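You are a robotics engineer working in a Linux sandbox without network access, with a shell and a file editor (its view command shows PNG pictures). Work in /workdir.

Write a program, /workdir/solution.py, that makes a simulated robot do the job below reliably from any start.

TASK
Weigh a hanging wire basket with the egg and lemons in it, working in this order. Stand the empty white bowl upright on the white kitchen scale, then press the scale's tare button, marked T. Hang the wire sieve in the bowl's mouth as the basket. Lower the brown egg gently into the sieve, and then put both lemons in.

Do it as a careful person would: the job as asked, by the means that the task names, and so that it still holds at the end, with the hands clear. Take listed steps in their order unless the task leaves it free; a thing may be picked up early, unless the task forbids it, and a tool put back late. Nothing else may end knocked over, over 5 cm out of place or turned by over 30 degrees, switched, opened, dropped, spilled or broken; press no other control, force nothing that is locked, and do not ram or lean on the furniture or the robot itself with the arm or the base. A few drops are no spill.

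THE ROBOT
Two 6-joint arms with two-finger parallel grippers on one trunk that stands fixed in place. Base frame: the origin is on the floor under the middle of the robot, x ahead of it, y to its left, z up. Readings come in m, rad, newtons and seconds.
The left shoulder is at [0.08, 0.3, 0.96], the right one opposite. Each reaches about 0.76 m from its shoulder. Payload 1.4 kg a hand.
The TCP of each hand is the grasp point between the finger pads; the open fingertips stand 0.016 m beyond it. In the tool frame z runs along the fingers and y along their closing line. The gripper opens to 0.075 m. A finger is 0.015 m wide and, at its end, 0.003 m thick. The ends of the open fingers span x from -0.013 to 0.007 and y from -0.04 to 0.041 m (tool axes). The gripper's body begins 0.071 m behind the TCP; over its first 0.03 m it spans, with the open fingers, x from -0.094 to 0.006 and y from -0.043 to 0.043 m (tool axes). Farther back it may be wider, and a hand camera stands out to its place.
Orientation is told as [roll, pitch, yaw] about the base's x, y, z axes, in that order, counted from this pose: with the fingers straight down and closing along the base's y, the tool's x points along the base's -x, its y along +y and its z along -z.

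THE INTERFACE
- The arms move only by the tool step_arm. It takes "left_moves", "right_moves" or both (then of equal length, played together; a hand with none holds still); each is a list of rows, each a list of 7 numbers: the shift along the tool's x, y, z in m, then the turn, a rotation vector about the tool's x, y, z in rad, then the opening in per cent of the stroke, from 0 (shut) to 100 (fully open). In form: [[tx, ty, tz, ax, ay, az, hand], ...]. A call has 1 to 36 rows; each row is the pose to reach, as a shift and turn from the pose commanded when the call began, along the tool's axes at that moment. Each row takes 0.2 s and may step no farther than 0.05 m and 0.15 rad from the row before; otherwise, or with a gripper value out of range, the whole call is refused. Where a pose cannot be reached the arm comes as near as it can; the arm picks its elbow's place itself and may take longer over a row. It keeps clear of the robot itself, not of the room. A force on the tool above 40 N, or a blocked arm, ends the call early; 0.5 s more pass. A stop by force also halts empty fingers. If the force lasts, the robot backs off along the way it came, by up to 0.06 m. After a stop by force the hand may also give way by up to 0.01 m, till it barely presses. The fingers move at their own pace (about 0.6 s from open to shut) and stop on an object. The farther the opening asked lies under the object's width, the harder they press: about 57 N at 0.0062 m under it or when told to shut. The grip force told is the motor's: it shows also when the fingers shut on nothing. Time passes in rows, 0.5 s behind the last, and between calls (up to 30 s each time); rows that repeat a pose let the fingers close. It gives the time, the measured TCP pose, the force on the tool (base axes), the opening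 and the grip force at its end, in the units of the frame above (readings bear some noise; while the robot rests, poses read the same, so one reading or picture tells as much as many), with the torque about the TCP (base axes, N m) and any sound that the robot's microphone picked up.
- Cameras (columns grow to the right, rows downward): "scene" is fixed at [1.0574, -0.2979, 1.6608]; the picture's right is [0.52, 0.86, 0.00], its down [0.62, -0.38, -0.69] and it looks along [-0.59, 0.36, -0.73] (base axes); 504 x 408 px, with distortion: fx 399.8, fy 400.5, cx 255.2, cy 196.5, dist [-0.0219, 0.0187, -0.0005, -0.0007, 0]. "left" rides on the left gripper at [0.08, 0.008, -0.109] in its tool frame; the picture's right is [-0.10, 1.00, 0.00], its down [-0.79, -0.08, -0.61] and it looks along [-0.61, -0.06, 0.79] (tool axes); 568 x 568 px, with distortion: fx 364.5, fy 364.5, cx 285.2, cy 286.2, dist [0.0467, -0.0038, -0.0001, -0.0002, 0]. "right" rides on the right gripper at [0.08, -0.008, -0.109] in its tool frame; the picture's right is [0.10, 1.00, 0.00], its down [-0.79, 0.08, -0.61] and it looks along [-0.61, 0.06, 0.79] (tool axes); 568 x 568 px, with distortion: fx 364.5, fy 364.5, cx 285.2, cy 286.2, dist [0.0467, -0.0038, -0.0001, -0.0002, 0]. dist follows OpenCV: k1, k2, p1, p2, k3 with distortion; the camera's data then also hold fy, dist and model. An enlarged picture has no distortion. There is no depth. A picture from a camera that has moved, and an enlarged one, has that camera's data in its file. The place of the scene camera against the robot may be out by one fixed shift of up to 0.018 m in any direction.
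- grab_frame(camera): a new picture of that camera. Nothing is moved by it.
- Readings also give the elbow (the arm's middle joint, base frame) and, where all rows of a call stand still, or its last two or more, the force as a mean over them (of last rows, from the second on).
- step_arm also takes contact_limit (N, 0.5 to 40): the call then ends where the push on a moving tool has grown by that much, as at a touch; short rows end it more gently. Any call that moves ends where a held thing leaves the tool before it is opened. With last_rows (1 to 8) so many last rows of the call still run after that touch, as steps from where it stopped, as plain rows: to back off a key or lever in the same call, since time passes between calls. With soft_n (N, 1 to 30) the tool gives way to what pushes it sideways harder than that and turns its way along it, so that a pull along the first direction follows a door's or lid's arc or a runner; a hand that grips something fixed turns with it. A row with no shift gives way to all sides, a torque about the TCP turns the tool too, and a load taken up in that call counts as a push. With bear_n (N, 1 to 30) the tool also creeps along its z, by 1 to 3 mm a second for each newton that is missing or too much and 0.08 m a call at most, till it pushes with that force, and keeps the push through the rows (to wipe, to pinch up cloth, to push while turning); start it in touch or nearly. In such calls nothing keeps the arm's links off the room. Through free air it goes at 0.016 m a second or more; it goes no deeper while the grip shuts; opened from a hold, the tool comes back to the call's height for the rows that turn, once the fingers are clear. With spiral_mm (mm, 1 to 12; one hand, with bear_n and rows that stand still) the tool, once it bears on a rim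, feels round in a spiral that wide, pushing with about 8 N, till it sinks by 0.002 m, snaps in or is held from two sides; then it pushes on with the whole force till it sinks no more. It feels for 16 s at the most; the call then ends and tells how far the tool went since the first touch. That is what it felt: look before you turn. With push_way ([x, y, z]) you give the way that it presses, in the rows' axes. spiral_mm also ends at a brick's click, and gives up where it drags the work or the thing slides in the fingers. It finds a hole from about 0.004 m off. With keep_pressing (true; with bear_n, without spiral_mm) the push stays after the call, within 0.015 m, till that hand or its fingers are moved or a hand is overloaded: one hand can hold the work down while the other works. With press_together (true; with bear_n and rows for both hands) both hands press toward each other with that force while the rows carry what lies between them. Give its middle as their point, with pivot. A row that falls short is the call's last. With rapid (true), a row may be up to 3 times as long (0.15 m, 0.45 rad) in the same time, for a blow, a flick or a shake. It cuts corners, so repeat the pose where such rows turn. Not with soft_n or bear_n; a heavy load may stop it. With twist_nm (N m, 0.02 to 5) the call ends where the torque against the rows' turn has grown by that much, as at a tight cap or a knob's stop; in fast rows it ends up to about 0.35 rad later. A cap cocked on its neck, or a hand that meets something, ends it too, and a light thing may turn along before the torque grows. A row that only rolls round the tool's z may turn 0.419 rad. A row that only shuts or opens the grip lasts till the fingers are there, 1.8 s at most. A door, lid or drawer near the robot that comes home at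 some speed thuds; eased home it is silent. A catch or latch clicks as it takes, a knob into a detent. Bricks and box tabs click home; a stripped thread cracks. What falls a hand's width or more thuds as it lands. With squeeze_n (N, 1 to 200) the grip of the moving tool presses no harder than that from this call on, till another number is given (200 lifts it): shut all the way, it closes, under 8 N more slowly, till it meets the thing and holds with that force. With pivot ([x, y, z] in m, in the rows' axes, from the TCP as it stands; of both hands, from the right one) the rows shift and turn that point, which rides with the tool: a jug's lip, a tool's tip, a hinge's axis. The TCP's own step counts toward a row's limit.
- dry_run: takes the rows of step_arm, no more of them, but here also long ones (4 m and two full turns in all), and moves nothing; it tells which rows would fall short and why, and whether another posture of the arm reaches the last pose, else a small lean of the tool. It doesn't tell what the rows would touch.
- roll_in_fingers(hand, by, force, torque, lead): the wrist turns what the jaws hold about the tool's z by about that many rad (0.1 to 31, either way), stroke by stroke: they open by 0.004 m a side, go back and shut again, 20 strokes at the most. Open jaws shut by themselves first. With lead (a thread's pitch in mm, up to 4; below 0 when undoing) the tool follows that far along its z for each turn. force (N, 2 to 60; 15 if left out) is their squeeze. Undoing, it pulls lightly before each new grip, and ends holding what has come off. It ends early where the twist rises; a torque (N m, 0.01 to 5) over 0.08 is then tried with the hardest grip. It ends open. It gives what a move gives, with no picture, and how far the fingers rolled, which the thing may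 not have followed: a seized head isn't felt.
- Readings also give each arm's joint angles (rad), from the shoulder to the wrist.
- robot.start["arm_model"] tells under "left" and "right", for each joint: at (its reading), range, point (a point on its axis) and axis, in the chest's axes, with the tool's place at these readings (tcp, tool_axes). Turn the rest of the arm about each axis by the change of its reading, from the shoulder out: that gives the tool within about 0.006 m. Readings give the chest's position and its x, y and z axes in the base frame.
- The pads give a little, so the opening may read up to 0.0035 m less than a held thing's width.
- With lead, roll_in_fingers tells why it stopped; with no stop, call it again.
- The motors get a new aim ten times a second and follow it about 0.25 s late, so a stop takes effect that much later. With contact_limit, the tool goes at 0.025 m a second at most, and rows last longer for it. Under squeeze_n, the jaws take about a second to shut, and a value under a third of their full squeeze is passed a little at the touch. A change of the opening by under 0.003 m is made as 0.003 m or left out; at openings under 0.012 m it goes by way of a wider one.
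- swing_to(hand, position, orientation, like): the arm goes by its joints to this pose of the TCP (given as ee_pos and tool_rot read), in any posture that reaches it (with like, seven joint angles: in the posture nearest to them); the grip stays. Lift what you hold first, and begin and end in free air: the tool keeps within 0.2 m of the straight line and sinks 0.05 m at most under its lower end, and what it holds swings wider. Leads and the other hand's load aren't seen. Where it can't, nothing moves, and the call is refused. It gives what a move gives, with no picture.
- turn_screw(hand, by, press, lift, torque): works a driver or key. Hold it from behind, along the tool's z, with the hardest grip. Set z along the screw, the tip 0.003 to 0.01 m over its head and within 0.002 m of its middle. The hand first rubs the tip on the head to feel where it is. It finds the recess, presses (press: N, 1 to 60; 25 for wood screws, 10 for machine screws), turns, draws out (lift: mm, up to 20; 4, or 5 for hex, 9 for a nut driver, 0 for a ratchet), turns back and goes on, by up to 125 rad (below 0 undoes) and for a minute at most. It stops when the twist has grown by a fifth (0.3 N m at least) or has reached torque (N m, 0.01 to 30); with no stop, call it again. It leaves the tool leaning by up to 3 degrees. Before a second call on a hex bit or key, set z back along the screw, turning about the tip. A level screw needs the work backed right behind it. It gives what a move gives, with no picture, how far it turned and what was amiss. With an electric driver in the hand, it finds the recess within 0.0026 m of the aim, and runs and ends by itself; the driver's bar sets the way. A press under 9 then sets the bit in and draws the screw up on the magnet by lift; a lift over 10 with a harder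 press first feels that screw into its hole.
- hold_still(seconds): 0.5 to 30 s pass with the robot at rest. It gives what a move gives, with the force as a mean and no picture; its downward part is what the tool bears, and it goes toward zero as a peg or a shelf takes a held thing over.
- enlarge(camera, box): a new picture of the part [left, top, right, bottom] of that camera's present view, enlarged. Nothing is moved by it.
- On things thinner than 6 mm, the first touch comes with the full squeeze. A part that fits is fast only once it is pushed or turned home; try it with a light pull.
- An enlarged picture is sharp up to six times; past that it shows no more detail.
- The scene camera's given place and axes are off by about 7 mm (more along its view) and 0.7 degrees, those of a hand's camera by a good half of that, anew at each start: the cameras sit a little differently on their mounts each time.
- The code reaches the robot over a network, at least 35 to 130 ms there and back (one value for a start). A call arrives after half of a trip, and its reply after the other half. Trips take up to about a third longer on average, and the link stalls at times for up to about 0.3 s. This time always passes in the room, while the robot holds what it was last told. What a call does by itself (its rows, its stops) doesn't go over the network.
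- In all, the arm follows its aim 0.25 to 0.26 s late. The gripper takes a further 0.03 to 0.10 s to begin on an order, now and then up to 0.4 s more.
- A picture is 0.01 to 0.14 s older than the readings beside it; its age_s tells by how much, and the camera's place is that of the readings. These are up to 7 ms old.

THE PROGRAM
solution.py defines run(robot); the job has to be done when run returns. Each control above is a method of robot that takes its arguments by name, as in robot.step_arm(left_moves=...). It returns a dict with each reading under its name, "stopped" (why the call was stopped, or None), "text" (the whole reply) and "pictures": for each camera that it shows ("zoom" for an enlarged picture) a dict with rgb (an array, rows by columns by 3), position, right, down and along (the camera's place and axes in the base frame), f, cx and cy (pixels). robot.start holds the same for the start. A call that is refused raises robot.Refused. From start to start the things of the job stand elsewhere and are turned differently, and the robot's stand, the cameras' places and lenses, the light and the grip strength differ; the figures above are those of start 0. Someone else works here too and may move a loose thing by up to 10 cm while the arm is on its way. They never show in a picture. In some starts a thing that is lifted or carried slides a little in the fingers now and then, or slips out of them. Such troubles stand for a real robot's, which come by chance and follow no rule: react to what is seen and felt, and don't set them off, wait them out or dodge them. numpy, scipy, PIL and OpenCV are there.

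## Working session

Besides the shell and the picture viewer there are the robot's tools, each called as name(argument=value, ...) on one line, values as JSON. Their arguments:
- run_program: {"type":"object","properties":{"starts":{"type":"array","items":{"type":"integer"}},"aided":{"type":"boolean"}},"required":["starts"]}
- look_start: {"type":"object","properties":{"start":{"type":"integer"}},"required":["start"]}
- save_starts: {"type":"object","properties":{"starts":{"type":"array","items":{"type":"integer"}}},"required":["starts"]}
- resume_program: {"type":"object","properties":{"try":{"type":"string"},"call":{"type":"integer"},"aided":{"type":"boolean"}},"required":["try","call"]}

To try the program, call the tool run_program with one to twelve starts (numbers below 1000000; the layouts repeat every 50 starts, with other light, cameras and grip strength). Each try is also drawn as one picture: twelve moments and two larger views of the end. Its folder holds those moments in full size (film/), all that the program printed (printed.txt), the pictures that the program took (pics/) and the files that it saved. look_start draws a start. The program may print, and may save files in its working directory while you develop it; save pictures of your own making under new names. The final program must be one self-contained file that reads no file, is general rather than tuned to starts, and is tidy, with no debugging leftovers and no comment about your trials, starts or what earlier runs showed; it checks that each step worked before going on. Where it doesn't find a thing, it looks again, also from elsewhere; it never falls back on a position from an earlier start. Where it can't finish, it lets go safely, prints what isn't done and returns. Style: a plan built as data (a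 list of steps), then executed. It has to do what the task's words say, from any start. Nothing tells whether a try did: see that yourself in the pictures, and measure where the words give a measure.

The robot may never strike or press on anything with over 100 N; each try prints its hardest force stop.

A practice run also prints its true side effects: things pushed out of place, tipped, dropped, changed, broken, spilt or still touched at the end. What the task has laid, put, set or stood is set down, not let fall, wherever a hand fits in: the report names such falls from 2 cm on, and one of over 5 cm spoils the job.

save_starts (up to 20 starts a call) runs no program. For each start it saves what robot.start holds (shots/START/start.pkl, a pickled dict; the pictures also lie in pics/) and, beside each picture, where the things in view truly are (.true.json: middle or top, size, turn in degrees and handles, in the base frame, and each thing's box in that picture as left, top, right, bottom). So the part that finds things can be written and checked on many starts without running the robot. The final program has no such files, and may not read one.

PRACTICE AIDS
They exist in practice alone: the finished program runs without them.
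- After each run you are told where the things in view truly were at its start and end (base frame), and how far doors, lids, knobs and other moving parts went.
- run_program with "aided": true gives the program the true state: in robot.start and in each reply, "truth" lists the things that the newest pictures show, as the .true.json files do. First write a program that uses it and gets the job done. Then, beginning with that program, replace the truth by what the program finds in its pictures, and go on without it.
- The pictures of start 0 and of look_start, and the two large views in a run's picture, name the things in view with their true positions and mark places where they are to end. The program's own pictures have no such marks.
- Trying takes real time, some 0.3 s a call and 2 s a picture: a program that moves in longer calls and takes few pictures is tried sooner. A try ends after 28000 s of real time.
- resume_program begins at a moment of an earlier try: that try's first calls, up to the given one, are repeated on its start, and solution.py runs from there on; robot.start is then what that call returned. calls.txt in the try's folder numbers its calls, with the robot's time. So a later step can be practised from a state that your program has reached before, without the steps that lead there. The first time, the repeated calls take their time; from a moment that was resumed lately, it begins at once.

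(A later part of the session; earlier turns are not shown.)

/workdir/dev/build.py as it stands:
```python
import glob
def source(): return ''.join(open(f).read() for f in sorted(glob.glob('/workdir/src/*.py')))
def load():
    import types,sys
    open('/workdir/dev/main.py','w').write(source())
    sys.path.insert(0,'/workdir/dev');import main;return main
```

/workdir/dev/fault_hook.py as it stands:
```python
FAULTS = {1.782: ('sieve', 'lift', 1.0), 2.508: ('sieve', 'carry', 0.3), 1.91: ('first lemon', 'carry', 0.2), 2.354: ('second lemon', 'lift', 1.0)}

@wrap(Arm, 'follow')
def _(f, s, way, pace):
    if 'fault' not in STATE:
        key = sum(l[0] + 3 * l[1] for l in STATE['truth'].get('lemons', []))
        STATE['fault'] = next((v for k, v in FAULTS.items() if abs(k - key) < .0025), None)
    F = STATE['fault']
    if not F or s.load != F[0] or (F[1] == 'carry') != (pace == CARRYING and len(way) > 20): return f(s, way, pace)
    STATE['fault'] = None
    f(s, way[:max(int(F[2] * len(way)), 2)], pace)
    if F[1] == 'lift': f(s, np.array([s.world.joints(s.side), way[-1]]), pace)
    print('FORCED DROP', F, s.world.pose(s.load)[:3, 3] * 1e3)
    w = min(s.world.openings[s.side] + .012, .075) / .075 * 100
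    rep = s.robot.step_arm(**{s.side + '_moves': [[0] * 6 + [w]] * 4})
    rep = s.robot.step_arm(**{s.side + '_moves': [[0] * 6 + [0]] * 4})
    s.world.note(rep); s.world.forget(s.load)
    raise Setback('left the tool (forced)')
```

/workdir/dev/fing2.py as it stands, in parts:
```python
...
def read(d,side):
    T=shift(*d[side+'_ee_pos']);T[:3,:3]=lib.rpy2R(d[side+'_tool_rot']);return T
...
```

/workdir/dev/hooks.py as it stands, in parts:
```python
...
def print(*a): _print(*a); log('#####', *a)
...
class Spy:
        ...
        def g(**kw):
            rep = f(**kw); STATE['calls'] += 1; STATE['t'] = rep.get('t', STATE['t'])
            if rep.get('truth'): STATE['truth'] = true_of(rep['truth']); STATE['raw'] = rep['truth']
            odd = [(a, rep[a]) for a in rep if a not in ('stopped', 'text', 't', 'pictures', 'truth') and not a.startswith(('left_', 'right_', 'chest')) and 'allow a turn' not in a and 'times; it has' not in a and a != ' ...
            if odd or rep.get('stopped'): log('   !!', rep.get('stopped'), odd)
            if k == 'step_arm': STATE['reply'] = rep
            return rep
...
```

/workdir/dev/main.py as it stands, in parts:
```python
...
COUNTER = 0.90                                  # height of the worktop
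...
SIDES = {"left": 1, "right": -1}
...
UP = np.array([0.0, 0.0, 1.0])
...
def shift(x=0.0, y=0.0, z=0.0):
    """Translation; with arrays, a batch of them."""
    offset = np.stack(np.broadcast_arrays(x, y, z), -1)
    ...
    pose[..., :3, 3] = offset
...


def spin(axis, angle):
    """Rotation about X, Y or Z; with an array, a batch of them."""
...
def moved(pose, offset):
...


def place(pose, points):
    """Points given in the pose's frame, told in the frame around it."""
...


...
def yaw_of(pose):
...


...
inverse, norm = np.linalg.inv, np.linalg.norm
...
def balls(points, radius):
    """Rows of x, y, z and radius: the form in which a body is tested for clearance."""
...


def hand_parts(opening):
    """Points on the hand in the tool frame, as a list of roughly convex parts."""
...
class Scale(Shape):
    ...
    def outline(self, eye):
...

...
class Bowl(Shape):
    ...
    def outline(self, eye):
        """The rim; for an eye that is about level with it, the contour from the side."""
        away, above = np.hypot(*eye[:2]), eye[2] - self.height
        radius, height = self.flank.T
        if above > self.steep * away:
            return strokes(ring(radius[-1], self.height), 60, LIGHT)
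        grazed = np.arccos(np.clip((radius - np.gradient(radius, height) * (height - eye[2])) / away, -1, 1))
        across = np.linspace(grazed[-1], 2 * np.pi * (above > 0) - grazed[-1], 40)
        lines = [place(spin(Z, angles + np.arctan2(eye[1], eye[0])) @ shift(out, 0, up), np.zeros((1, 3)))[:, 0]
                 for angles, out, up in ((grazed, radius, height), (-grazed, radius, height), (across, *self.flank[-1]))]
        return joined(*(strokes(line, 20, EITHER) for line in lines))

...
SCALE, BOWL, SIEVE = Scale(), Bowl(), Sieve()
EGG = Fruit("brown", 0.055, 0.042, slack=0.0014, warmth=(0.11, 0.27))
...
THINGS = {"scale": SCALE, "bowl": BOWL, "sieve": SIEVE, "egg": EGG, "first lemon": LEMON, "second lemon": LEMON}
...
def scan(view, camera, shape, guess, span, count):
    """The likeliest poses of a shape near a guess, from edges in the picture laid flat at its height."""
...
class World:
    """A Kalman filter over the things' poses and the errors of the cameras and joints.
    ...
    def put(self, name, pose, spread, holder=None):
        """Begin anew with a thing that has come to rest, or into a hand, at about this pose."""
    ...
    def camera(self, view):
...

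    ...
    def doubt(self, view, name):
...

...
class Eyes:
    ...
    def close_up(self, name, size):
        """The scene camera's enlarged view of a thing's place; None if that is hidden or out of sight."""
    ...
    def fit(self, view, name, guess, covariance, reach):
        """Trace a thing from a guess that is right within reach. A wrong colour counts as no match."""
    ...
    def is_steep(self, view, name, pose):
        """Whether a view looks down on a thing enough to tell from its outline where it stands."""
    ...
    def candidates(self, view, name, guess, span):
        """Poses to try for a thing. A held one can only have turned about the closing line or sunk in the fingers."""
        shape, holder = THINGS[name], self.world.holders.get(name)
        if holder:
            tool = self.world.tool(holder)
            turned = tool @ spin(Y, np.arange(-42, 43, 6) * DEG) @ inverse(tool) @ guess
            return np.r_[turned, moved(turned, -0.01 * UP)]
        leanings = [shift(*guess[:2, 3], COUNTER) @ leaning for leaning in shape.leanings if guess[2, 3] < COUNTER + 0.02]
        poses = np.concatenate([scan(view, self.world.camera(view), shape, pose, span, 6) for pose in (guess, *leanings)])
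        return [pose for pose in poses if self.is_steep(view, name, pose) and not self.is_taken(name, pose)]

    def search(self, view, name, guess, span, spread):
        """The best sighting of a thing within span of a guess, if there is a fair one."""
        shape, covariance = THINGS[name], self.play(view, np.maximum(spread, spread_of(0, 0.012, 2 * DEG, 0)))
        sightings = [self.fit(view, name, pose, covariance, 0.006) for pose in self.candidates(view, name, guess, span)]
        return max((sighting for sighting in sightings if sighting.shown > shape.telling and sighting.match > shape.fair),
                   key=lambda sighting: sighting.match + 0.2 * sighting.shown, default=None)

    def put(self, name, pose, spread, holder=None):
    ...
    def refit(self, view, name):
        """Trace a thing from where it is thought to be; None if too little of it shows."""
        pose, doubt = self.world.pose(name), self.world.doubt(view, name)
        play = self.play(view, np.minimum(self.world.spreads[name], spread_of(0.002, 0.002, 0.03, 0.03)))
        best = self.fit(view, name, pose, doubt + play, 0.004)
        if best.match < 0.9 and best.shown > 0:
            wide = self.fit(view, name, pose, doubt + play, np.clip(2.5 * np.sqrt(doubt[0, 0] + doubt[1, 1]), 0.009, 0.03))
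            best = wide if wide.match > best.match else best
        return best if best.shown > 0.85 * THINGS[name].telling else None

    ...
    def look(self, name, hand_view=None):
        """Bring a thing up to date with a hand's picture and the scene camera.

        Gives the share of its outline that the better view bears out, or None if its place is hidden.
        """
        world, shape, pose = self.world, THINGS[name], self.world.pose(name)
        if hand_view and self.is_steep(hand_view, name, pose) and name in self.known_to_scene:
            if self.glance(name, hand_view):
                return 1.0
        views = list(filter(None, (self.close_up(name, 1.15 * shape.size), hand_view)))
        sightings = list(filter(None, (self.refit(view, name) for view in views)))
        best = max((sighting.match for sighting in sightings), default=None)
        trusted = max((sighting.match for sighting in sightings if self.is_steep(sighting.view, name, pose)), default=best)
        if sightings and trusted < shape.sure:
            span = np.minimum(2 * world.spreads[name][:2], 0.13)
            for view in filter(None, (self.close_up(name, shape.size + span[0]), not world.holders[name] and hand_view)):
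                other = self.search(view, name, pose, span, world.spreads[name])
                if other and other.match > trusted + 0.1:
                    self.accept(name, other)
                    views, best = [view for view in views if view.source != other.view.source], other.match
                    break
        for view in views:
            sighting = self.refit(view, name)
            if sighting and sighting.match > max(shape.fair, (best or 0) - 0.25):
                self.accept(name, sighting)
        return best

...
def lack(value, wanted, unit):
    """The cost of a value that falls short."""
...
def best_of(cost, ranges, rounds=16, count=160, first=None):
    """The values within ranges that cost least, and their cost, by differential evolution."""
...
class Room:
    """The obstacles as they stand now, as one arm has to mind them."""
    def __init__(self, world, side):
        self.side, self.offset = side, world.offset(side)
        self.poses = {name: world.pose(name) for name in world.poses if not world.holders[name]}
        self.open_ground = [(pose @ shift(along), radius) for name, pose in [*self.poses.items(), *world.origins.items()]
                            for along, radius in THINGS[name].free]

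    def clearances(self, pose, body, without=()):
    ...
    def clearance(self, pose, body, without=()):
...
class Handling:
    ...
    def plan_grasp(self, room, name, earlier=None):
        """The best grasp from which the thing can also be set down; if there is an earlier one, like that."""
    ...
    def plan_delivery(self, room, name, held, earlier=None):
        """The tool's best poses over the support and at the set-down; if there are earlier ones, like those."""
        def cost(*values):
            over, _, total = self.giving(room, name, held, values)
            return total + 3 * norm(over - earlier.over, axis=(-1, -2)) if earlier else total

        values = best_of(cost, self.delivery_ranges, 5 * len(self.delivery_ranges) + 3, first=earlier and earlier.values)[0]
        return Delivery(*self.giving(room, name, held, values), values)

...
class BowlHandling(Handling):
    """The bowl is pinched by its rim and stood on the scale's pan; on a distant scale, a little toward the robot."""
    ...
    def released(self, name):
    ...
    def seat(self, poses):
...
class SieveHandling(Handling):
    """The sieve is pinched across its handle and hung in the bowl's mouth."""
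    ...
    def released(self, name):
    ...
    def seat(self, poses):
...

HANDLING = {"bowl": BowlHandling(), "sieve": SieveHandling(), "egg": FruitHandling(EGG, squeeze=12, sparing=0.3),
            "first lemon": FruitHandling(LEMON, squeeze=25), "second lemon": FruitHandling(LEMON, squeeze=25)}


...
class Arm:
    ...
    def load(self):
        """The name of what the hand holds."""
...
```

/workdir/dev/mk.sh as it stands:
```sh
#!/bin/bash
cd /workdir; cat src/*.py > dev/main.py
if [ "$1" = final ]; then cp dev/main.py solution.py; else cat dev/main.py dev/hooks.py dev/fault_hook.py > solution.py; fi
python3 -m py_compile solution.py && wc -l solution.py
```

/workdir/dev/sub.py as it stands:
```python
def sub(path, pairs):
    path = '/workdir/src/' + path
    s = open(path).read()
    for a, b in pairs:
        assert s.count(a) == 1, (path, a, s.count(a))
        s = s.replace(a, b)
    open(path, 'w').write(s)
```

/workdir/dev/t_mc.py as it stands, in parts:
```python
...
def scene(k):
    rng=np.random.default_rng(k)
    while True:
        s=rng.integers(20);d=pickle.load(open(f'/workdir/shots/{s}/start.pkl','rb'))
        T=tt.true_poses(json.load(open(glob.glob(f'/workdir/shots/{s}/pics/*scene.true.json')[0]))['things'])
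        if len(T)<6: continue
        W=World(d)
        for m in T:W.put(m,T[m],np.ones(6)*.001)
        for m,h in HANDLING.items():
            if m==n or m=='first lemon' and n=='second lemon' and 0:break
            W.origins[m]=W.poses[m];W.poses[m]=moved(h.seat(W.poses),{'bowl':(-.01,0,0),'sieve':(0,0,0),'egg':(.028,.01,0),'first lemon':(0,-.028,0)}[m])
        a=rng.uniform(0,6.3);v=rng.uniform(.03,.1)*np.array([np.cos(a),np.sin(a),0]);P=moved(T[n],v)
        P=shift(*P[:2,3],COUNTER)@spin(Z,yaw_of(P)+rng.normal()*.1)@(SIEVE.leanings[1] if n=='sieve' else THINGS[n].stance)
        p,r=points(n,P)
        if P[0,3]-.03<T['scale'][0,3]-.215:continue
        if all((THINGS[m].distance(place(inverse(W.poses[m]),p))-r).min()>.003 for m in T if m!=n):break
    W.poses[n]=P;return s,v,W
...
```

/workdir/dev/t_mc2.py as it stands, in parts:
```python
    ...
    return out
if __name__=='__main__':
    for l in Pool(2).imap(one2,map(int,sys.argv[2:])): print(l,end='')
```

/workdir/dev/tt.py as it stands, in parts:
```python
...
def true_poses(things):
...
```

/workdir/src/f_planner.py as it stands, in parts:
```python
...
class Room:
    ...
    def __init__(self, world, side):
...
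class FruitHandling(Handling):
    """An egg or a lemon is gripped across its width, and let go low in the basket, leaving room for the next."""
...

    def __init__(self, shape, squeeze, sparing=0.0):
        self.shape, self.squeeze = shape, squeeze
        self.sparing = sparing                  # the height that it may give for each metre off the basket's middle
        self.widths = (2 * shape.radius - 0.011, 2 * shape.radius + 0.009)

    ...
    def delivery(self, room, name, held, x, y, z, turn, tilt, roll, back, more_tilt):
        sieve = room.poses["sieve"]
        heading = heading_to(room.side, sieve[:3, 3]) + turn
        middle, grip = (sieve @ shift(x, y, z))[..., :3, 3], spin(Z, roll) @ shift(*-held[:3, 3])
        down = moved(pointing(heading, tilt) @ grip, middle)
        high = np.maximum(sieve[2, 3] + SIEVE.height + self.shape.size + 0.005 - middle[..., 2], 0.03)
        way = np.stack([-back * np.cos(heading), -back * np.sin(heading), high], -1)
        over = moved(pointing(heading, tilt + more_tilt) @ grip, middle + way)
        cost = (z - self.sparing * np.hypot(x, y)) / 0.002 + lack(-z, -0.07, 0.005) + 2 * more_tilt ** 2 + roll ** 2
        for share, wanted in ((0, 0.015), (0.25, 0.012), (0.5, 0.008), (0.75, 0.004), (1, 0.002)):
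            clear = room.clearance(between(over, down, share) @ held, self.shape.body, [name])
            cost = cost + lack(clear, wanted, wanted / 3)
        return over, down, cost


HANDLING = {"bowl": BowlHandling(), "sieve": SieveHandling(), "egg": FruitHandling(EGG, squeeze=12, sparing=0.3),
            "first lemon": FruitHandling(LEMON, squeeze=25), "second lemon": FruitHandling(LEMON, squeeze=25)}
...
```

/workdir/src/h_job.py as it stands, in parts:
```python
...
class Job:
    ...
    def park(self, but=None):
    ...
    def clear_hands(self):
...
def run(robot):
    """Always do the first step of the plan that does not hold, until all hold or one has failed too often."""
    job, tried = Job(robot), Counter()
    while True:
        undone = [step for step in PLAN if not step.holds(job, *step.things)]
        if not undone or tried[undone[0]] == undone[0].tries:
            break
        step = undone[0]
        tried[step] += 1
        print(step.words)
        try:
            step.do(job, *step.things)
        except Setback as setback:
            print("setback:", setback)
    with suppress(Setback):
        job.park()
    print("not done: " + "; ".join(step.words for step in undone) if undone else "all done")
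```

View /workdir/runs/015_start104/film.png

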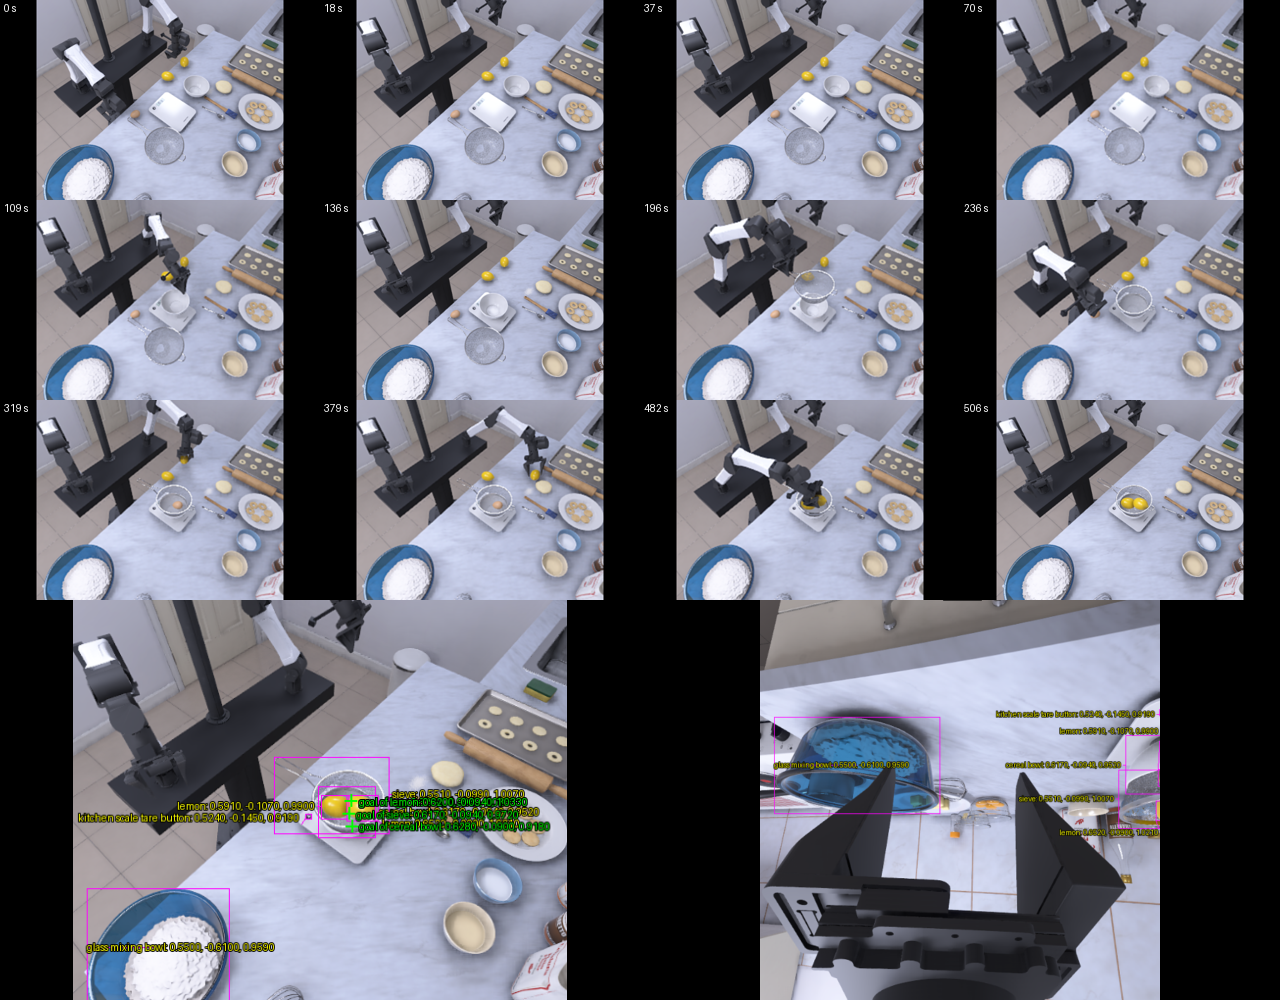

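```bash
cd /workdir; cat dev/hooks.py; cat dev/tt.py; grep -n "egg" runs/015_start53/log.txt | cut -c1-200 | tail -14
```

```text
# ================================================================ dev hooks
import copy, pickle, sys, time, traceback
sys.path.insert(0, '/workdir/dev')
np.set_printoptions(suppress=True, linewidth=200, precision=1)
LOG = open('log.txt', 'w', buffering=1)
STATE = dict(truth={}, t=0, calls=0, shots=[], reply=None)
_print = print
def log(*a): _print(f"[{STATE['calls']:3d} {STATE['t']:5.1f}]", *a, file=LOG)
def print(*a): _print(*a); log('#####', *a)
def true_of(things):
    T = {}; lem = []
    for t in things:
        n = t['name']
        if n == 'cereal bowl': T['bowl'] = np.array(t['centre']) - (0, 0, .034)
        if n == 'kitchen scale pan': T['scale'] = np.array(t['top']) - (.018, 0, .018)
        if n == 'sieve': T['sieve'] = np.array(t['centre'])
        if n == 'egg': T['egg'] = np.array(t['centre'])
        if n == 'lemon': lem.append(np.array(t['centre']))
    T['lemons'] = lem
    return T
def err(world, name):
    T = STATE['truth']
    if name not in world.poses: return 'unknown'
    P = world.pose(name); p = P[:3, 3]
    if name == 'sieve': p = (P @ shift(-.0625, 0, .0545))[:3, 3]
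    t = min(T['lemons'], key=lambda l: norm(l - p)) if 'lemon' in name and T.get('lemons') else T.get(name)
    return f"at {P[:3,3]*1e3} yaw {np.degrees(yaw_of(P)):.0f} tilt {np.degrees(tilt_of(P)):.1f}" + ('' if t is None else f' err {(p-t)*1e3}')
class Spy:
    def __init__(s, r): s.r = r; s.start = r.start; s.Refused = r.Refused
    def __getattr__(s, k):
        f = getattr(s.r, k)
        def g(**kw):
            rep = f(**kw); STATE['calls'] += 1; STATE['t'] = rep.get('t', STATE['t'])
            if rep.get('truth'): STATE['truth'] = true_of(rep['truth']); STATE['raw'] = rep['truth']
            odd = [(a, rep[a]) for a in rep if a not in ('stopped', 'text', 't', 'pictures', 'truth') and not a.startswith(('left_', 'right_', 'chest')) and 'allow a turn' not in a and 'times; it has' not in a and a != 'taken']
            if odd or rep.get('stopped'): log('   !!', rep.get('stopped'), odd)
            if k == 'step_arm': STATE['reply'] = rep
            return rep
        return g
def wrap(cls, name):
    def deco(h):
        f = getattr(cls, name); setattr(cls, name, lambda *a, **k: h(f, *a, **k))
    return deco
def force(side):
    r = STATE['reply']; return f"F {np.array(r[side+'_contact_force'])} w {r[side+'_grip_width']*1e3:.1f} g {r[side+'_finger_force']}"
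@wrap(Arm, 'slide')
def _(f, s, goal, *a, **k):
    d = gap(goal, s.tool); r = f(s, goal, *a, **k); m = gap(s.tool, goal)
    log(f'  slide {s.side} by {d[:3]*1e3} {np.degrees(norm(d[3:])):.0f}deg -> off {m[:3]*1e3} {np.degrees(norm(m[3:])):.1f}', force(s.side)); return r
@wrap(Arm, 'travel')
def _(f, s, goal):
    f(s, goal); m = gap(s.tool, goal)
    log(f'  travel {s.side} to {goal[:3,3]*1e3} tilt {180-np.degrees(tilt_of(goal)):.0f} off {m[:3]*1e3} {np.degrees(norm(m[3:])):.1f}', STATE['path'], force(s.side))
@wrap(Arm, 'set_fingers')
def _(f, s, o, *a, **k):
    t = s.tool; r = f(s, o, *a, **k); log(f'  fingers {s.side} {o*1e3:.0f}', force(s.side), 'moved', gap(s.tool, t)[:3]*1e3); return r
@wrap(Eyes, 'view')
def _(f, s, source, picture):
    known = source in s.whites; v = f(s, source, picture)
    if known and picture is not s.overview.picture:
        v.number = STATE['calls']
        STATE['shots'].append(dict(call=STATE['calls'], source=source, picture=picture, whites=dict(s.whites), world=copy.deepcopy(s.world.__dict__), truth=STATE.get('raw'), fits=[]))
    return v
@wrap(Eyes, 'fit')
def _(f, s, view, name, *a):
    g = f(s, view, name, *a)
    for sh in STATE['shots'][::-1]:
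        if sh['call'] == view.number: sh['fits'].append(dict(name=name, relative=g.relative, shown=g.shown, match=g.match)); break
    STATE.setdefault('fits', []).append(f"{view.source[0]}{view.number}:{g.shown:.2f}/{g.match:.2f}" + (f"/{s.world.surprise(g, name):.1f}" if name in s.world.poses else ''))
    return g
def fits():
    o = []
    for x in STATE.pop('fits', []):
        if x not in o: o.append(x)
    return ' '.join(o)
@wrap(Eyes, 'look')
def _(f, s, name, *a, **k):
    fits(); r = f(s, name, *a, **k); w = s.world
    held = f' held {w.poses[name][:3,3]*1e3} {np.degrees(Rotation.from_matrix(w.poses[name][:3,:3]).as_rotvec())}' if w.holders.get(name) else ''
    log(f'look {name} {r and round(r, 2)} [{fits()}]', err(w, name) + held); return r
@wrap(Room, 'path')
def _(f, s, start, end, hand, load=None):
    q = f(s, start, end, hand, load); T = tool_at(s.side, q)[8:-8]
    c = s.clearance(T, hand).min(); l = s.clearance(T @ load[0], load[1].body).min() if load else 1
    STATE['path'] = f'clr {c*1e3:.0f}/{min(l,.099)*1e3:.0f}'; return q
@wrap(Job, 'find')
def _(f, s, name, *a, **k):
    fits()
    try: return f(s, name, *a, **k)
    finally: log(f'find {name} [{fits()}]', err(s.world, name))
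@wrap(Handling, 'plan_grasp')
def _(f, s, room, name, *a, **k):
    r = f(s, room, name, *a, **k); log(f'plan grasp {name} {room.side} {r[1]:.1f} tilt {180-np.degrees(tilt_of(r[0])):.0f}'); return r
@wrap(Handling, 'plan_delivery')
def _(f, s, room, name, held, *a, **k):
    r = f(s, room, name, held, *a, **k)
    log(f'plan delivery {name} {r.price:.1f} tilt {180-np.degrees(tilt_of(r[1])):.0f} rel', ((r[1] @ held) - room.poses[s.support])[:3, 3] * 1e3)
    return r
@wrap(Job, 'let_go')
def _(f, s, arm, over):
    name = arm.load; w = s.world; before = w.pose(name); room = Room(w, arm.side)
    c = room.clearance(arm.tool, hand_body(HANDLING[name].released(name)))
    STATE['released'] = (name, before, c); f(s, arm, over)
@wrap(Job, 'inspect')
def _(f, s, arm, name):
    f(s, arm, name); n, before, c = STATE['released']; d = (s.world.pose(name) - before)[:3, 3] * 1e3
    log(f"release {name[:3]} d{np.hypot(*d[:2]):.0f},{d[2]:.0f} c{c*1e3:.0f}")
@wrap(Eyes, 'digits')
def _(f, s, v):
    r = f(s, v); log('digits', r); return r
@wrap(Job, '__init__')
def _(f, s, r): STATE['job'] = s; f(s, r)
_run = run
def run(robot):
    if robot.start.get('truth'): STATE['truth'] = true_of(robot.start['truth'])
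    try: _run(Spy(robot))
    except Exception: log(traceback.format_exc()); _print(traceback.format_exc()[-600:])
    try:
        e = STATE['job'].eyes; v = e.close_up('scale', .16)
        if v: cv2.imwrite('end.png', np.uint8(v.picture['rgb'])[..., ::-1])
    except Exception: pass
    pickle.dump(STATE['shots'], open('shots.pkl', 'wb'))
"truth helpers"
import numpy as np
from main import *
def true_poses(things):
    T={};lem=[]
    for t in things:
        n=t['name']
        if n=='cereal bowl': T['bowl']=shift(t['centre'][0],t['centre'][1],t['centre'][2]-.034)
        if n=='kitchen scale pan': T['scale']=shift(t['top'][0],t['top'][1],.9)@spin(Z,np.radians(t['yaw']+90))@shift(-.018)
        if n=='sieve': T['sieve']=shift(t['centre'][0],t['centre'][1],t['centre'][2]-.046)@spin(Z,np.radians(t['yaw']+180))@shift(.07)@SIEVE.stance
        if n=='egg': T['egg']=shift(*t['centre'])@spin(Z,np.radians(t.get('yaw',0)+90))
        if n=='lemon':
            yaw=0
            if 'corners' in t:
                c=np.array(t['corners']);d=max([c[2]-c[0],c[3]-c[1]],key=norm);yaw=np.arctan2(d[1],d[0])
            lem.append(shift(*t['centre'])@spin(Z,yaw))
    for n,l in zip(['first lemon','second lemon'],lem):T[n]=l
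    return T
175:[174 338.5] plan grasp egg right 5.3 tilt 28
179:[178 342.8] look egg 1.0 [r178:1.00/0.81/0.6] at [ 471.2 -136.1  920.7] yaw 74 tilt 0.1 err [1.2 3.9 0.7]
183:[182 345.8] look egg 1.0 [r182:1.00/0.81/0.8] at [ 471.2 -136.1  920.7] yaw 74 tilt 0.3 err [1.2 3.9 0.7]
187:[187 352.4] look egg 1.0 [s187:0.22/1.00/0.3 r186:0.50/1.00/1.0 r186:0.50/0.75/0.8] at [ 471.2 -135.8  949.6] yaw 75 tilt 0.5 err [1.2 3.2 0.6] held [-5.2 -1.5  1.9] [  -0.5 -152.1   -0.3]
188:[187 352.4] plan delivery egg 17.8 tilt 56 rel [25.2 -7.2 36.6]
190:[189 364.4] look egg 0.94 [r189:0.50/0.94/1.0] at [ 605.6  -14.6 1092.5] yaw 47 tilt 38.5 err [0.6 6.4 1.5] held [-7.5 -1.1  3.4] [  -0.7 -149.8   -0.3]
192:[190 364.4] plan delivery egg 17.9 tilt 55 rel [26.2 -4.5 37.5]
195:[193 371.2] look egg None [r193:0.00/0.00/0.0] at [ 635.9    4.9 1027.8] yaw 45 tilt 32.2 err [0.9 3.9 1.8] held [-7.5 -1.1  3.4] [  -0.7 -149.8   -0.3]
205:[203 391.2] look egg 0.96 [s203:0.84/0.81/0.7 s203:0.81/0.96/0.6 r202:1.00/0.72/0.3 r202:1.00/0.84/0.5 r202:1.00/0.78/0.9 r202:1.00/0.75/0.9] at [642.8  10.  982.9] yaw 37 tilt 32.7 err [-1.2  5. 
206:[203 391.2] release egg d4,-15 c6
234:[224 441.6] look egg 1.0 [l223:0.38/1.00/0.5] at [642.7  10.2 983.2] yaw 37 tilt 33.1 err [-1.3  5.2  1.2]
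247:[237 466.5] look egg 1.0 [l234:0.78/0.08/0.6 s236:0.66/0.29/0.4 s236:0.66/0.24/0.5 s237:0.59/1.00/6.1 s237:0.75/0.00/9.6 s237:0.00/0.00/0.0 s237:0.00/0.07/6.3 s237:0.47/0.00/0.0 s237:0.25/0.00/19.
271:[256 510.9] look egg 1.0 [l254:0.00/0.00/0.0 s256:0.59/1.00/0.7] at [647.   22.3 981.4] yaw 101 tilt 26.4 err [ 0.   4.3 -0.6]
286:[270 537.0] look egg None [l268:0.00/0.00/0.0 s270:0.00/0.00/0.0] at [646.9  22.3 981.4] yaw 101 tilt 26.4 err [45.9 -9.7  0.4]
```

```bash
cd /workdir/dev; cat > t_egg.py <<'E'
"t_egg.py name : delivery of a fruit for several layouts: free fall, height, hand clearance"
import build;M=build.load()
from main import *
import pickle,json,glob,tt,sys
from multiprocessing import Pool
np.set_printoptions(suppress=True,linewidth=170,precision=0)
def world(s):
    d=pickle.load(open(f'/workdir/shots/{s}/start.pkl','rb'))
    T=tt.true_poses(json.load(open(glob.glob(f'/workdir/shots/{s}/pics/*scene.true.json')[0]))['things'])
    W=World(d)
    for m in T:W.put(m,T[m],np.ones(6)*.001)
    for m in('bowl','sieve'):
        W.origins[m]=W.poses[m];W.poses[m]=moved(HANDLING[m].seat(W.poses),(-.01*(m=='bowl'),0,0))
    W.poses['sieve']=W.poses['sieve']@spin(Z,.15)
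    return W
def fall(room,n,P):
    c=room.clearance(np.array([moved(P,-d*UP) for d in np.arange(0,.06,.001)]),THINGS[n].body,[n])
    return int(np.argmax(c<0))
def rest(W,n,P):
    room=Room(W,'left');P=shift(*P[:3,3])@spin(Z,yaw_of(P))
    def cost(x,y,z,a):
        Q=shift(x,y,z)@P@spin(Z,a);return z*1e3+50*np.hypot(x,y)+lack(room.clearance(Q,THINGS[n].body,[n]),0,.0005)
    v=best_of(cost,[(-.03,.03),(-.03,.03),(-.06,0),(-.5,.5)])[0]
    return shift(*v[:3])@P@spin(Z,v[3])
def one(s):
    W=world(s);out=f's{s} x{W.poses["bowl"][0,3]*1e3:.0f} y{W.poses["bowl"][1,3]*1e3:.0f}'
    for n in sys.argv[1].split(','):
        n={'e':'egg','1':'first lemon','2':'second lemon'}[n];h=HANDLING[n]
        if n not in W.poses: break
        R={side:h.plan_grasp(Room(W,side),n) for side in SIDES};side=min(R,key=lambda k:R[k][1]);g=R[side]
        held=inverse(g.tool)@W.poses[n];room=Room(W,side)
        d=h.plan_delivery(room,n,held);P=d.down@held
        parts=[room.clearance(d.down,balls(p,r),[n]) for p,r in zip(hand_parts(h.released(n)),(0,0,.002,.004,.006,0))]
        W.origins[n]=W.poses[n];W.poses[n]=rest(W,n,P)
        out+=f'\n   {n[:3]} {side[0]} grasp{g.values[1:]*(57,57,57,1e3)} rel{d.values[:3]*1e3} ang{d.values[3:6]*57} fall {fall(room,n,P)} sink {(P-W.poses[n])[2,3]*1e3:.0f} parts{np.array(parts)*1e3}'
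    return out
if __name__=='__main__':
    for l in Pool(2).imap(one,map(int,sys.argv[2:])): print(l,flush=True)
E
python3 t_egg.py e,1,2 0 2 3 4 5 8
```

```text
s0 x568 y10
   egg r grasp[ 0. -0. 11.  4.] rel[14.  8. 30.] ang[ 3. 46.  1.] fall 3 sink 5 parts[ 9.  9.  9. 35.  9. 30.]
   fir l grasp[ 0. -0. 17. -1.] rel[ -7. -27.  65.] ang[-28.  52.  -7.] fall 3 sink 25 parts[ 9.  9. 20. 53. 18. 23.]
   sec l grasp[ 0. -0. 18. -2.] rel[ 7. 32. 69.] ang[ 0. 42. 23.] fall 3 sink 10 parts[ 6.  6. 14. 63. 59. 60.]
s2 x568 y-40
   egg r grasp[-0. -0. 11.  4.] rel[17. 10. 30.] ang[ 6. 43.  5.] fall 3 sink 5 parts[ 8.  8. 16. 45.  8. 16.]
   fir l grasp[ 0. -0. 18. -1.] rel[ -2. -29.  64.] ang[-24.  58.  -8.] fall 4 sink 27 parts[ 9.  9. 18. 45. 10. 24.]
   sec l grasp[-0. -2. 18. -1.] rel[ 6. 31. 71.] ang[ 8. 48. 20.] fall 3 sink 12 parts[ 6.  6. 12. 60. 56. 58.]
s3 x618 y10
   egg r grasp[-0.  0. 17.  5.] rel[ 27. -11.  35.] ang[ -4.  56. -21.] fall 8 sink 9 parts[ 8.  5.  5. 24.  5. 38.]
   fir l grasp[  0.  -6. -14.  -1.] rel[-10. -11.  65.] ang[-7. 53. -9.] fall 4 sink 32 parts[ 7.  7. 14. 46. 35. 42.]
   sec l grasp[ 0.  0. 19. -2.] rel[  5. -32.  72.] ang[-16.  62.  -4.] fall 3 sink 26 parts[ 7.  7. 17. 45.  8. 20.]
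s4 x618 y-90
   egg r grasp[-0. -0. 18.  5.] rel[13.  9. 29.] ang[12. 47.  3.] fall 3 sink 4 parts[ 8.  9.  8. 34.  8. 24.]
   fir r grasp[ 0. -0. 30. -1.] rel[-16.  -5.  67.] ang[ 4. 44. -0.] fall 3 sink 25 parts[ 9.  9. 21. 61. 29. 11.]
   sec l grasp[ 0. -0. 18. -2.] rel[17. 24. 75.] ang[11. 65. 15.] fall 3 sink 15 parts[ 5.  5.  5. 38. 34. 50.]
s5 x618 y-40
   egg r grasp[-0. -0. 17.  5.] rel[21. -4. 30.] ang[  2.  50. -11.] fall 3 sink 6 parts[ 7.  7.  7. 29.  6. 38.]
   fir l grasp[ 0. -0. 21. -1.] rel[  0. -29.  71.] ang[-18.  67. -10.] fall 3 sink 31 parts[ 7.  7. 13. 33.  7. 25.]
   sec l grasp[-0. -0. 18. -2.] rel[19. 21. 74.] ang[-3. 61. 15.] fall 7 sink 24 parts[ 5.  5. 10. 43. 37. 50.]
s8 x568 y-40
   egg r grasp[-0. -0. 11.  4.] rel[17. 10. 30.] ang[ 6. 43.  5.] fall 3 sink 5 parts[ 8.  8. 16. 45.  8. 16.]
   fir l grasp[ 0.  0. 17. -1.] rel[ -2. -29.  64.] ang[-23.  58.  -8.] fall 4 sink 27 parts[ 9.  9. 17. 44. 11. 24.]
   sec l grasp[-0. -0. 19. -2.] rel[ 7. 31. 71.] ang[ 6. 47. 19.] fall 3 sink 11 parts[ 6.  6. 13. 59. 56. 58.]
```

```bash
cd /workdir; python3 - <<'E'
exec(open('/workdir/dev/sub.py').read())
sub('f_planner.py',[
('''            cost = cost + lack(clear, wanted, wanted / 3)
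        return over, down, cost
''','''            cost = cost + lack(clear, wanted, wanted / 3)
        return over, down, cost + np.maximum(clear, 0) / 0.0006
'''),
])
E
cd dev; python3 t_egg.py e,1,2 0 3 4 5
```

```text
s0 x568 y10
   egg r grasp[ 0. -0. 11.  4.] rel[16.  4. 29.] ang[-4. 46. -1.] fall 2 sink 3 parts[ 8.  8.  9. 35.  8. 22.]
   fir l grasp[ 0. -0. 17. -1.] rel[ -8. -28.  67.] ang[-36.  55.  -7.] fall 3 sink 26 parts[ 9.  9. 20. 51. 14. 23.]
   sec l grasp[ 0. -0. 18. -2.] rel[19. 23. 73.] ang[31. 51.  3.] fall 2 sink 23 parts[ 7.  7. 21. 60. 26. 13.]
s3 x618 y10
   egg r grasp[-0.  0. 17.  5.] rel[25. -7. 30.] ang[  1.  53. -17.] fall 2 sink 4 parts[ 4.  4.  4. 23.  4. 39.]
   fir l grasp[  0.  -6. -14.  -1.] rel[ 2. 13. 68.] ang[11. 53.  7.] fall 3 sink 34 parts[ 7.  7. 13. 49. 39. 48.]
   sec l grasp[ 0.  0. 19. -2.] rel[24.  9. 74.] ang[16. 60.  5.] fall 2 sink 25 parts[ 9.  9. 18. 47. 18. 27.]
s4 x618 y-90
   egg r grasp[-0. -0. 18.  5.] rel[16.  4. 28.] ang[ 8. 47. -2.] fall 2 sink 3 parts[ 8.  7.  8. 33.  8. 27.]
   fir r grasp[ 0. -0. 30. -1.] rel[-16.  -5.  67.] ang[ 5. 43. -0.] fall 2 sink 28 parts[ 9.  9. 21. 61. 32. 13.]
   sec l grasp[ 0. -0. 18. -2.] rel[  5. -28.  72.] ang[ -3.  71. -13.] fall 2 sink 24 parts[ 7.  7. 10. 27.  7. 23.]
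s5 x618 y-40
   egg r grasp[-0. -0. 17.  5.] rel[40. 24. 53.] ang[ 15.  54. -46.] fall 7 sink 27 parts[ 9.  5. 21. 40.  4.  5.]
   fir l grasp[ 0. -0. 21. -1.] rel[  9. -21.  66.] ang[-11.  66.  -6.] fall 3 sink 34 parts[ 8.  7.  9. 32.  8. 28.]
   sec l grasp[-0. -0. 18. -2.] rel[19. 24. 78.] ang[24. 65. 10.] fall 2 sink 20 parts[ 5.  5. 14. 41. 26. 38.]
```

```bash
cd /workdir; python3 - <<'E'
exec(open('/workdir/dev/sub.py').read())
sub('f_planner.py',[
('''cost + np.maximum(clear, 0) / 0.0006
''','''cost
'''),
('''    def __init__(self, shape, squeeze, sparing=0.0):
        self.shape, self.squeeze = shape, squeeze
''','''    def __init__(self, shape, squeeze, care=500, sparing=0.0):
        self.shape, self.squeeze = shape, squeeze
        self.care = care                        # the cost of each metre of height at which it is let go
'''),
('cost = (z - self.sparing * np.hypot(x, y)) / 0.002 + lack','cost = self.care * (z - self.sparing * np.hypot(x, y)) + lack'),
('FruitHandling(EGG, squeeze=12, sparing=0.3)','FruitHandling(EGG, squeeze=12, care=1500, sparing=0.3)'),
])
E
cd dev; python3 t_egg.py e 0 1 2 3 4 5 7 9 10 11 12 13
```

```text
s0 x568 y10
   egg r grasp[ 0. -0. 11.  4.] rel[22.  1. 29.] ang[  3.  46. -10.] fall 2 sink 3 parts[ 6.  6. 11. 37.  6. 34.]
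s1 x518 y10
   egg r grasp[-0. -0.  7.  4.] rel[24. 13. 28.] ang[ 10.  40. -11.] fall 2 sink 4 parts[ 5.  5. 22. 54.  5. 18.]
s2 x568 y-40
   egg r grasp[-0. -0. 11.  4.] rel[22.  6. 28.] ang[ 2. 42. -8.] fall 2 sink 4 parts[ 6.  6. 18. 47.  6. 25.]
s3 x618 y10
   egg r grasp[-0.  0. 17.  5.] rel[24. -7. 30.] ang[ -1.  54. -17.] fall 3 sink 4 parts[ 5.  4.  4. 23.  4. 39.]
s4 x618 y-90
   egg r grasp[-0. -0. 18.  5.] rel[23. -4. 28.] ang[  2.  47. -11.] fall 2 sink 2 parts[ 5.  5. 12. 36.  5. 30.]
s5 x618 y-40
   egg r grasp[-0. -0. 17.  5.] rel[22. -4. 28.] ang[  4.  50. -12.] fall 2 sink 3 parts[ 5.  5.  6. 28.  5. 38.]
s7 x618 y10
   egg r grasp[-0.  0. 17.  5.] rel[24. -7. 30.] ang[ -1.  54. -17.] fall 3 sink 4 parts[ 5.  4.  4. 23.  4. 39.]
s9 x618 y-90
   egg r grasp[-0. -0. 18.  5.] rel[23. -4. 28.] ang[  2.  47. -11.] fall 2 sink 2 parts[ 5.  5. 12. 36.  5. 30.]
s10 x518 y-40
   egg r grasp[ 0. -0.  7.  4.] rel[27.  8. 28.] ang[-2. 34. -9.] fall 3 sink 3 parts[ 5.  5. 29. 64.  9.  9.]
s11 x518 y-40
   egg r grasp[ 0. -0.  7.  4.] rel[27.  8. 28.] ang[-2. 34. -9.] fall 3 sink 3 parts[ 5.  5. 29. 64.  9.  9.]
s12 x618 y10
   egg r grasp[-0.  0. 17.  5.] rel[24. -7. 30.] ang[ -1.  54. -17.] fall 3 sink 4 parts[ 5.  4.  4. 23.  4. 39.]
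s13 x518 y-90
   egg r grasp[0. 0. 7. 4.] rel[ 29. -10.  29.] ang[-38.  33.  11.] fall 3 sink 3 parts[ 5.  5. 31. 66.  9.  6.]
```

```bash
cd /workdir; python3 - <<'E'
exec(open('/workdir/dev/sub.py').read())
sub('h_job.py',[
('''    with suppress(Setback):
        job.park()
''','''    with suppress(Setback):
        job.clear_hands()
        job.park()
'''),
])
E
awk 'length>120{print FILENAME": "FNR": "length}' src/*.py; python3 -m pyflakes --version; python3 -m pycodestyle --version; python3 dev/faults.py; dev/mk.sh
```

```text
src/b_shapes.py: 107: 121
src/e_eyes.py: 100: 122
src/e_eyes.py: 101: 122
src/e_eyes.py: 108: 122
src/e_eyes.py: 131: 123
src/e_eyes.py: 155: 123
src/e_eyes.py: 158: 121
src/f_planner.py: 52: 121
src/f_planner.py: 207: 124
src/f_planner.py: 316: 124
{}
1797 solution.py
python3.13: No module named pyflakes
python3.13: No module named pycodestyle
```

```bash
cd /workdir; python3 - <<'E'
exec(open('/workdir/dev/sub.py').read())
sub('b_shapes.py',[
('''        lines = [place(spin(Z, angles + np.arctan2(eye[1], eye[0])) @ shift(out, 0, up), np.zeros((1, 3)))[:, 0]
                 for angles, out, up in ((grazed, radius, height), (-grazed, radius, height), (across, *self.flank[-1]))]
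''','''        arcs = ((grazed, radius, height), (-grazed, radius, height), (across, *self.flank[-1]))
        lines = [(spin(Z, angles + np.arctan2(eye[1], eye[0])) @ shift(out, 0, up))[:, :3, 3]
                 for angles, out, up in arcs]
'''),
])
sub('e_eyes.py',[
('''        leanings = [shift(*guess[:2, 3], COUNTER) @ leaning for leaning in shape.leanings if guess[2, 3] < COUNTER + 0.02]
        poses = np.concatenate([scan(view, self.world.camera(view), shape, pose, span, 6) for pose in (guess, *leanings)])
''','''        stances = [guess]
        if guess[2, 3] < COUNTER + 0.02:
            stances += [shift(*guess[:2, 3], COUNTER) @ leaning for leaning in shape.leanings]
        poses = np.concatenate([scan(view, self.world.camera(view), shape, pose, span, 6) for pose in stances])
'''),
('''        return max((sighting for sighting in sightings if sighting.shown > shape.telling and sighting.match > shape.fair),
                   key=lambda sighting: sighting.match + 0.2 * sighting.shown, default=None)
''','''        fair = [sighting for sighting in sightings if sighting.shown > shape.telling and sighting.match > shape.fair]
        return max(fair, key=lambda sighting: sighting.match + 0.2 * sighting.shown, default=None)
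'''),
('''            wide = self.fit(view, name, pose, doubt + play, np.clip(2.5 * np.sqrt(doubt[0, 0] + doubt[1, 1]), 0.009, 0.03))
''','''            reach = np.clip(2.5 * np.sqrt(doubt[0, 0] + doubt[1, 1]), 0.009, 0.03)
            wide = self.fit(view, name, pose, doubt + play, reach)
'''),
('''        trusted = max((sighting.match for sighting in sightings if self.is_steep(sighting.view, name, pose)), default=best)
''','''        steep = [sighting for sighting in sightings if self.is_steep(sighting.view, name, pose)]
        trusted = max((sighting.match for sighting in steep), default=best)
'''),
('''            for view in filter(None, (self.close_up(name, shape.size + span[0]), not world.holders[name] and hand_view)):
''','''            wider = self.close_up(name, shape.size + span[0])
            for view in filter(None, (wider, not world.holders[name] and hand_view)):
'''),
])
sub('f_planner.py',[
('''        self.open_ground = [(pose @ shift(along), radius) for name, pose in [*self.poses.items(), *world.origins.items()]
                            for along, radius in THINGS[name].free]
''','''        self.open_ground = [(pose @ shift(along), radius) for name, pose in (*self.poses.items(), *world.origins.items())
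                            for along, radius in THINGS[name].free]
'''.replace('''        self.open_ground = [(pose @ shift(along), radius) for name, pose in (*self.poses.items(), *world.origins.items())
''','''        self.open_ground = [(pose @ shift(along), radius)
                            for name, pose in (*self.poses.items(), *world.origins.items())
''')),
('''        values = best_of(cost, self.delivery_ranges, 5 * len(self.delivery_ranges) + 3, first=earlier and earlier.values)[0]
''','''        rounds = 5 * len(self.delivery_ranges) + 3
        values = best_of(cost, self.delivery_ranges, rounds, first=earlier and earlier.values)[0]
'''),
('''HANDLING = {"bowl": BowlHandling(), "sieve": SieveHandling(), "egg": FruitHandling(EGG, squeeze=12, care=1500, sparing=0.3),
''','''HANDLING = {"bowl": BowlHandling(), "sieve": SieveHandling(),
            "egg": FruitHandling(EGG, squeeze=12, care=1500, sparing=0.3),
'''),
])
E
awk 'length>120{print FILENAME": "FNR": "length}' src/*.py; dev/mk.sh; cd dev; python3 - <<'E'
import ast,re
s=open('main.py').read();t=ast.parse(s)
names=set()
for n in ast.walk(t):
    if isinstance(n,(ast.FunctionDef,ast.ClassDef)):names.add(n.name)
    if isinstance(n,ast.Name) and isinstance(n.ctx,ast.Store):names.add(n.id)
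    if isinstance(n,ast.Attribute) and isinstance(n.ctx,ast.Store):names.add(n.attr)
    if isinstance(n,ast.arg):names.add(n.arg)
print([n for n in names if len(re.findall(r'\b'+n+r'\b',s))<2])
import numpy as np, main
print(main.BOWL.outline(np.array([.3,.1,.1]))[0].shape)
E
```

```text
1806 solution.py
[]
(60, 5, 3)
```

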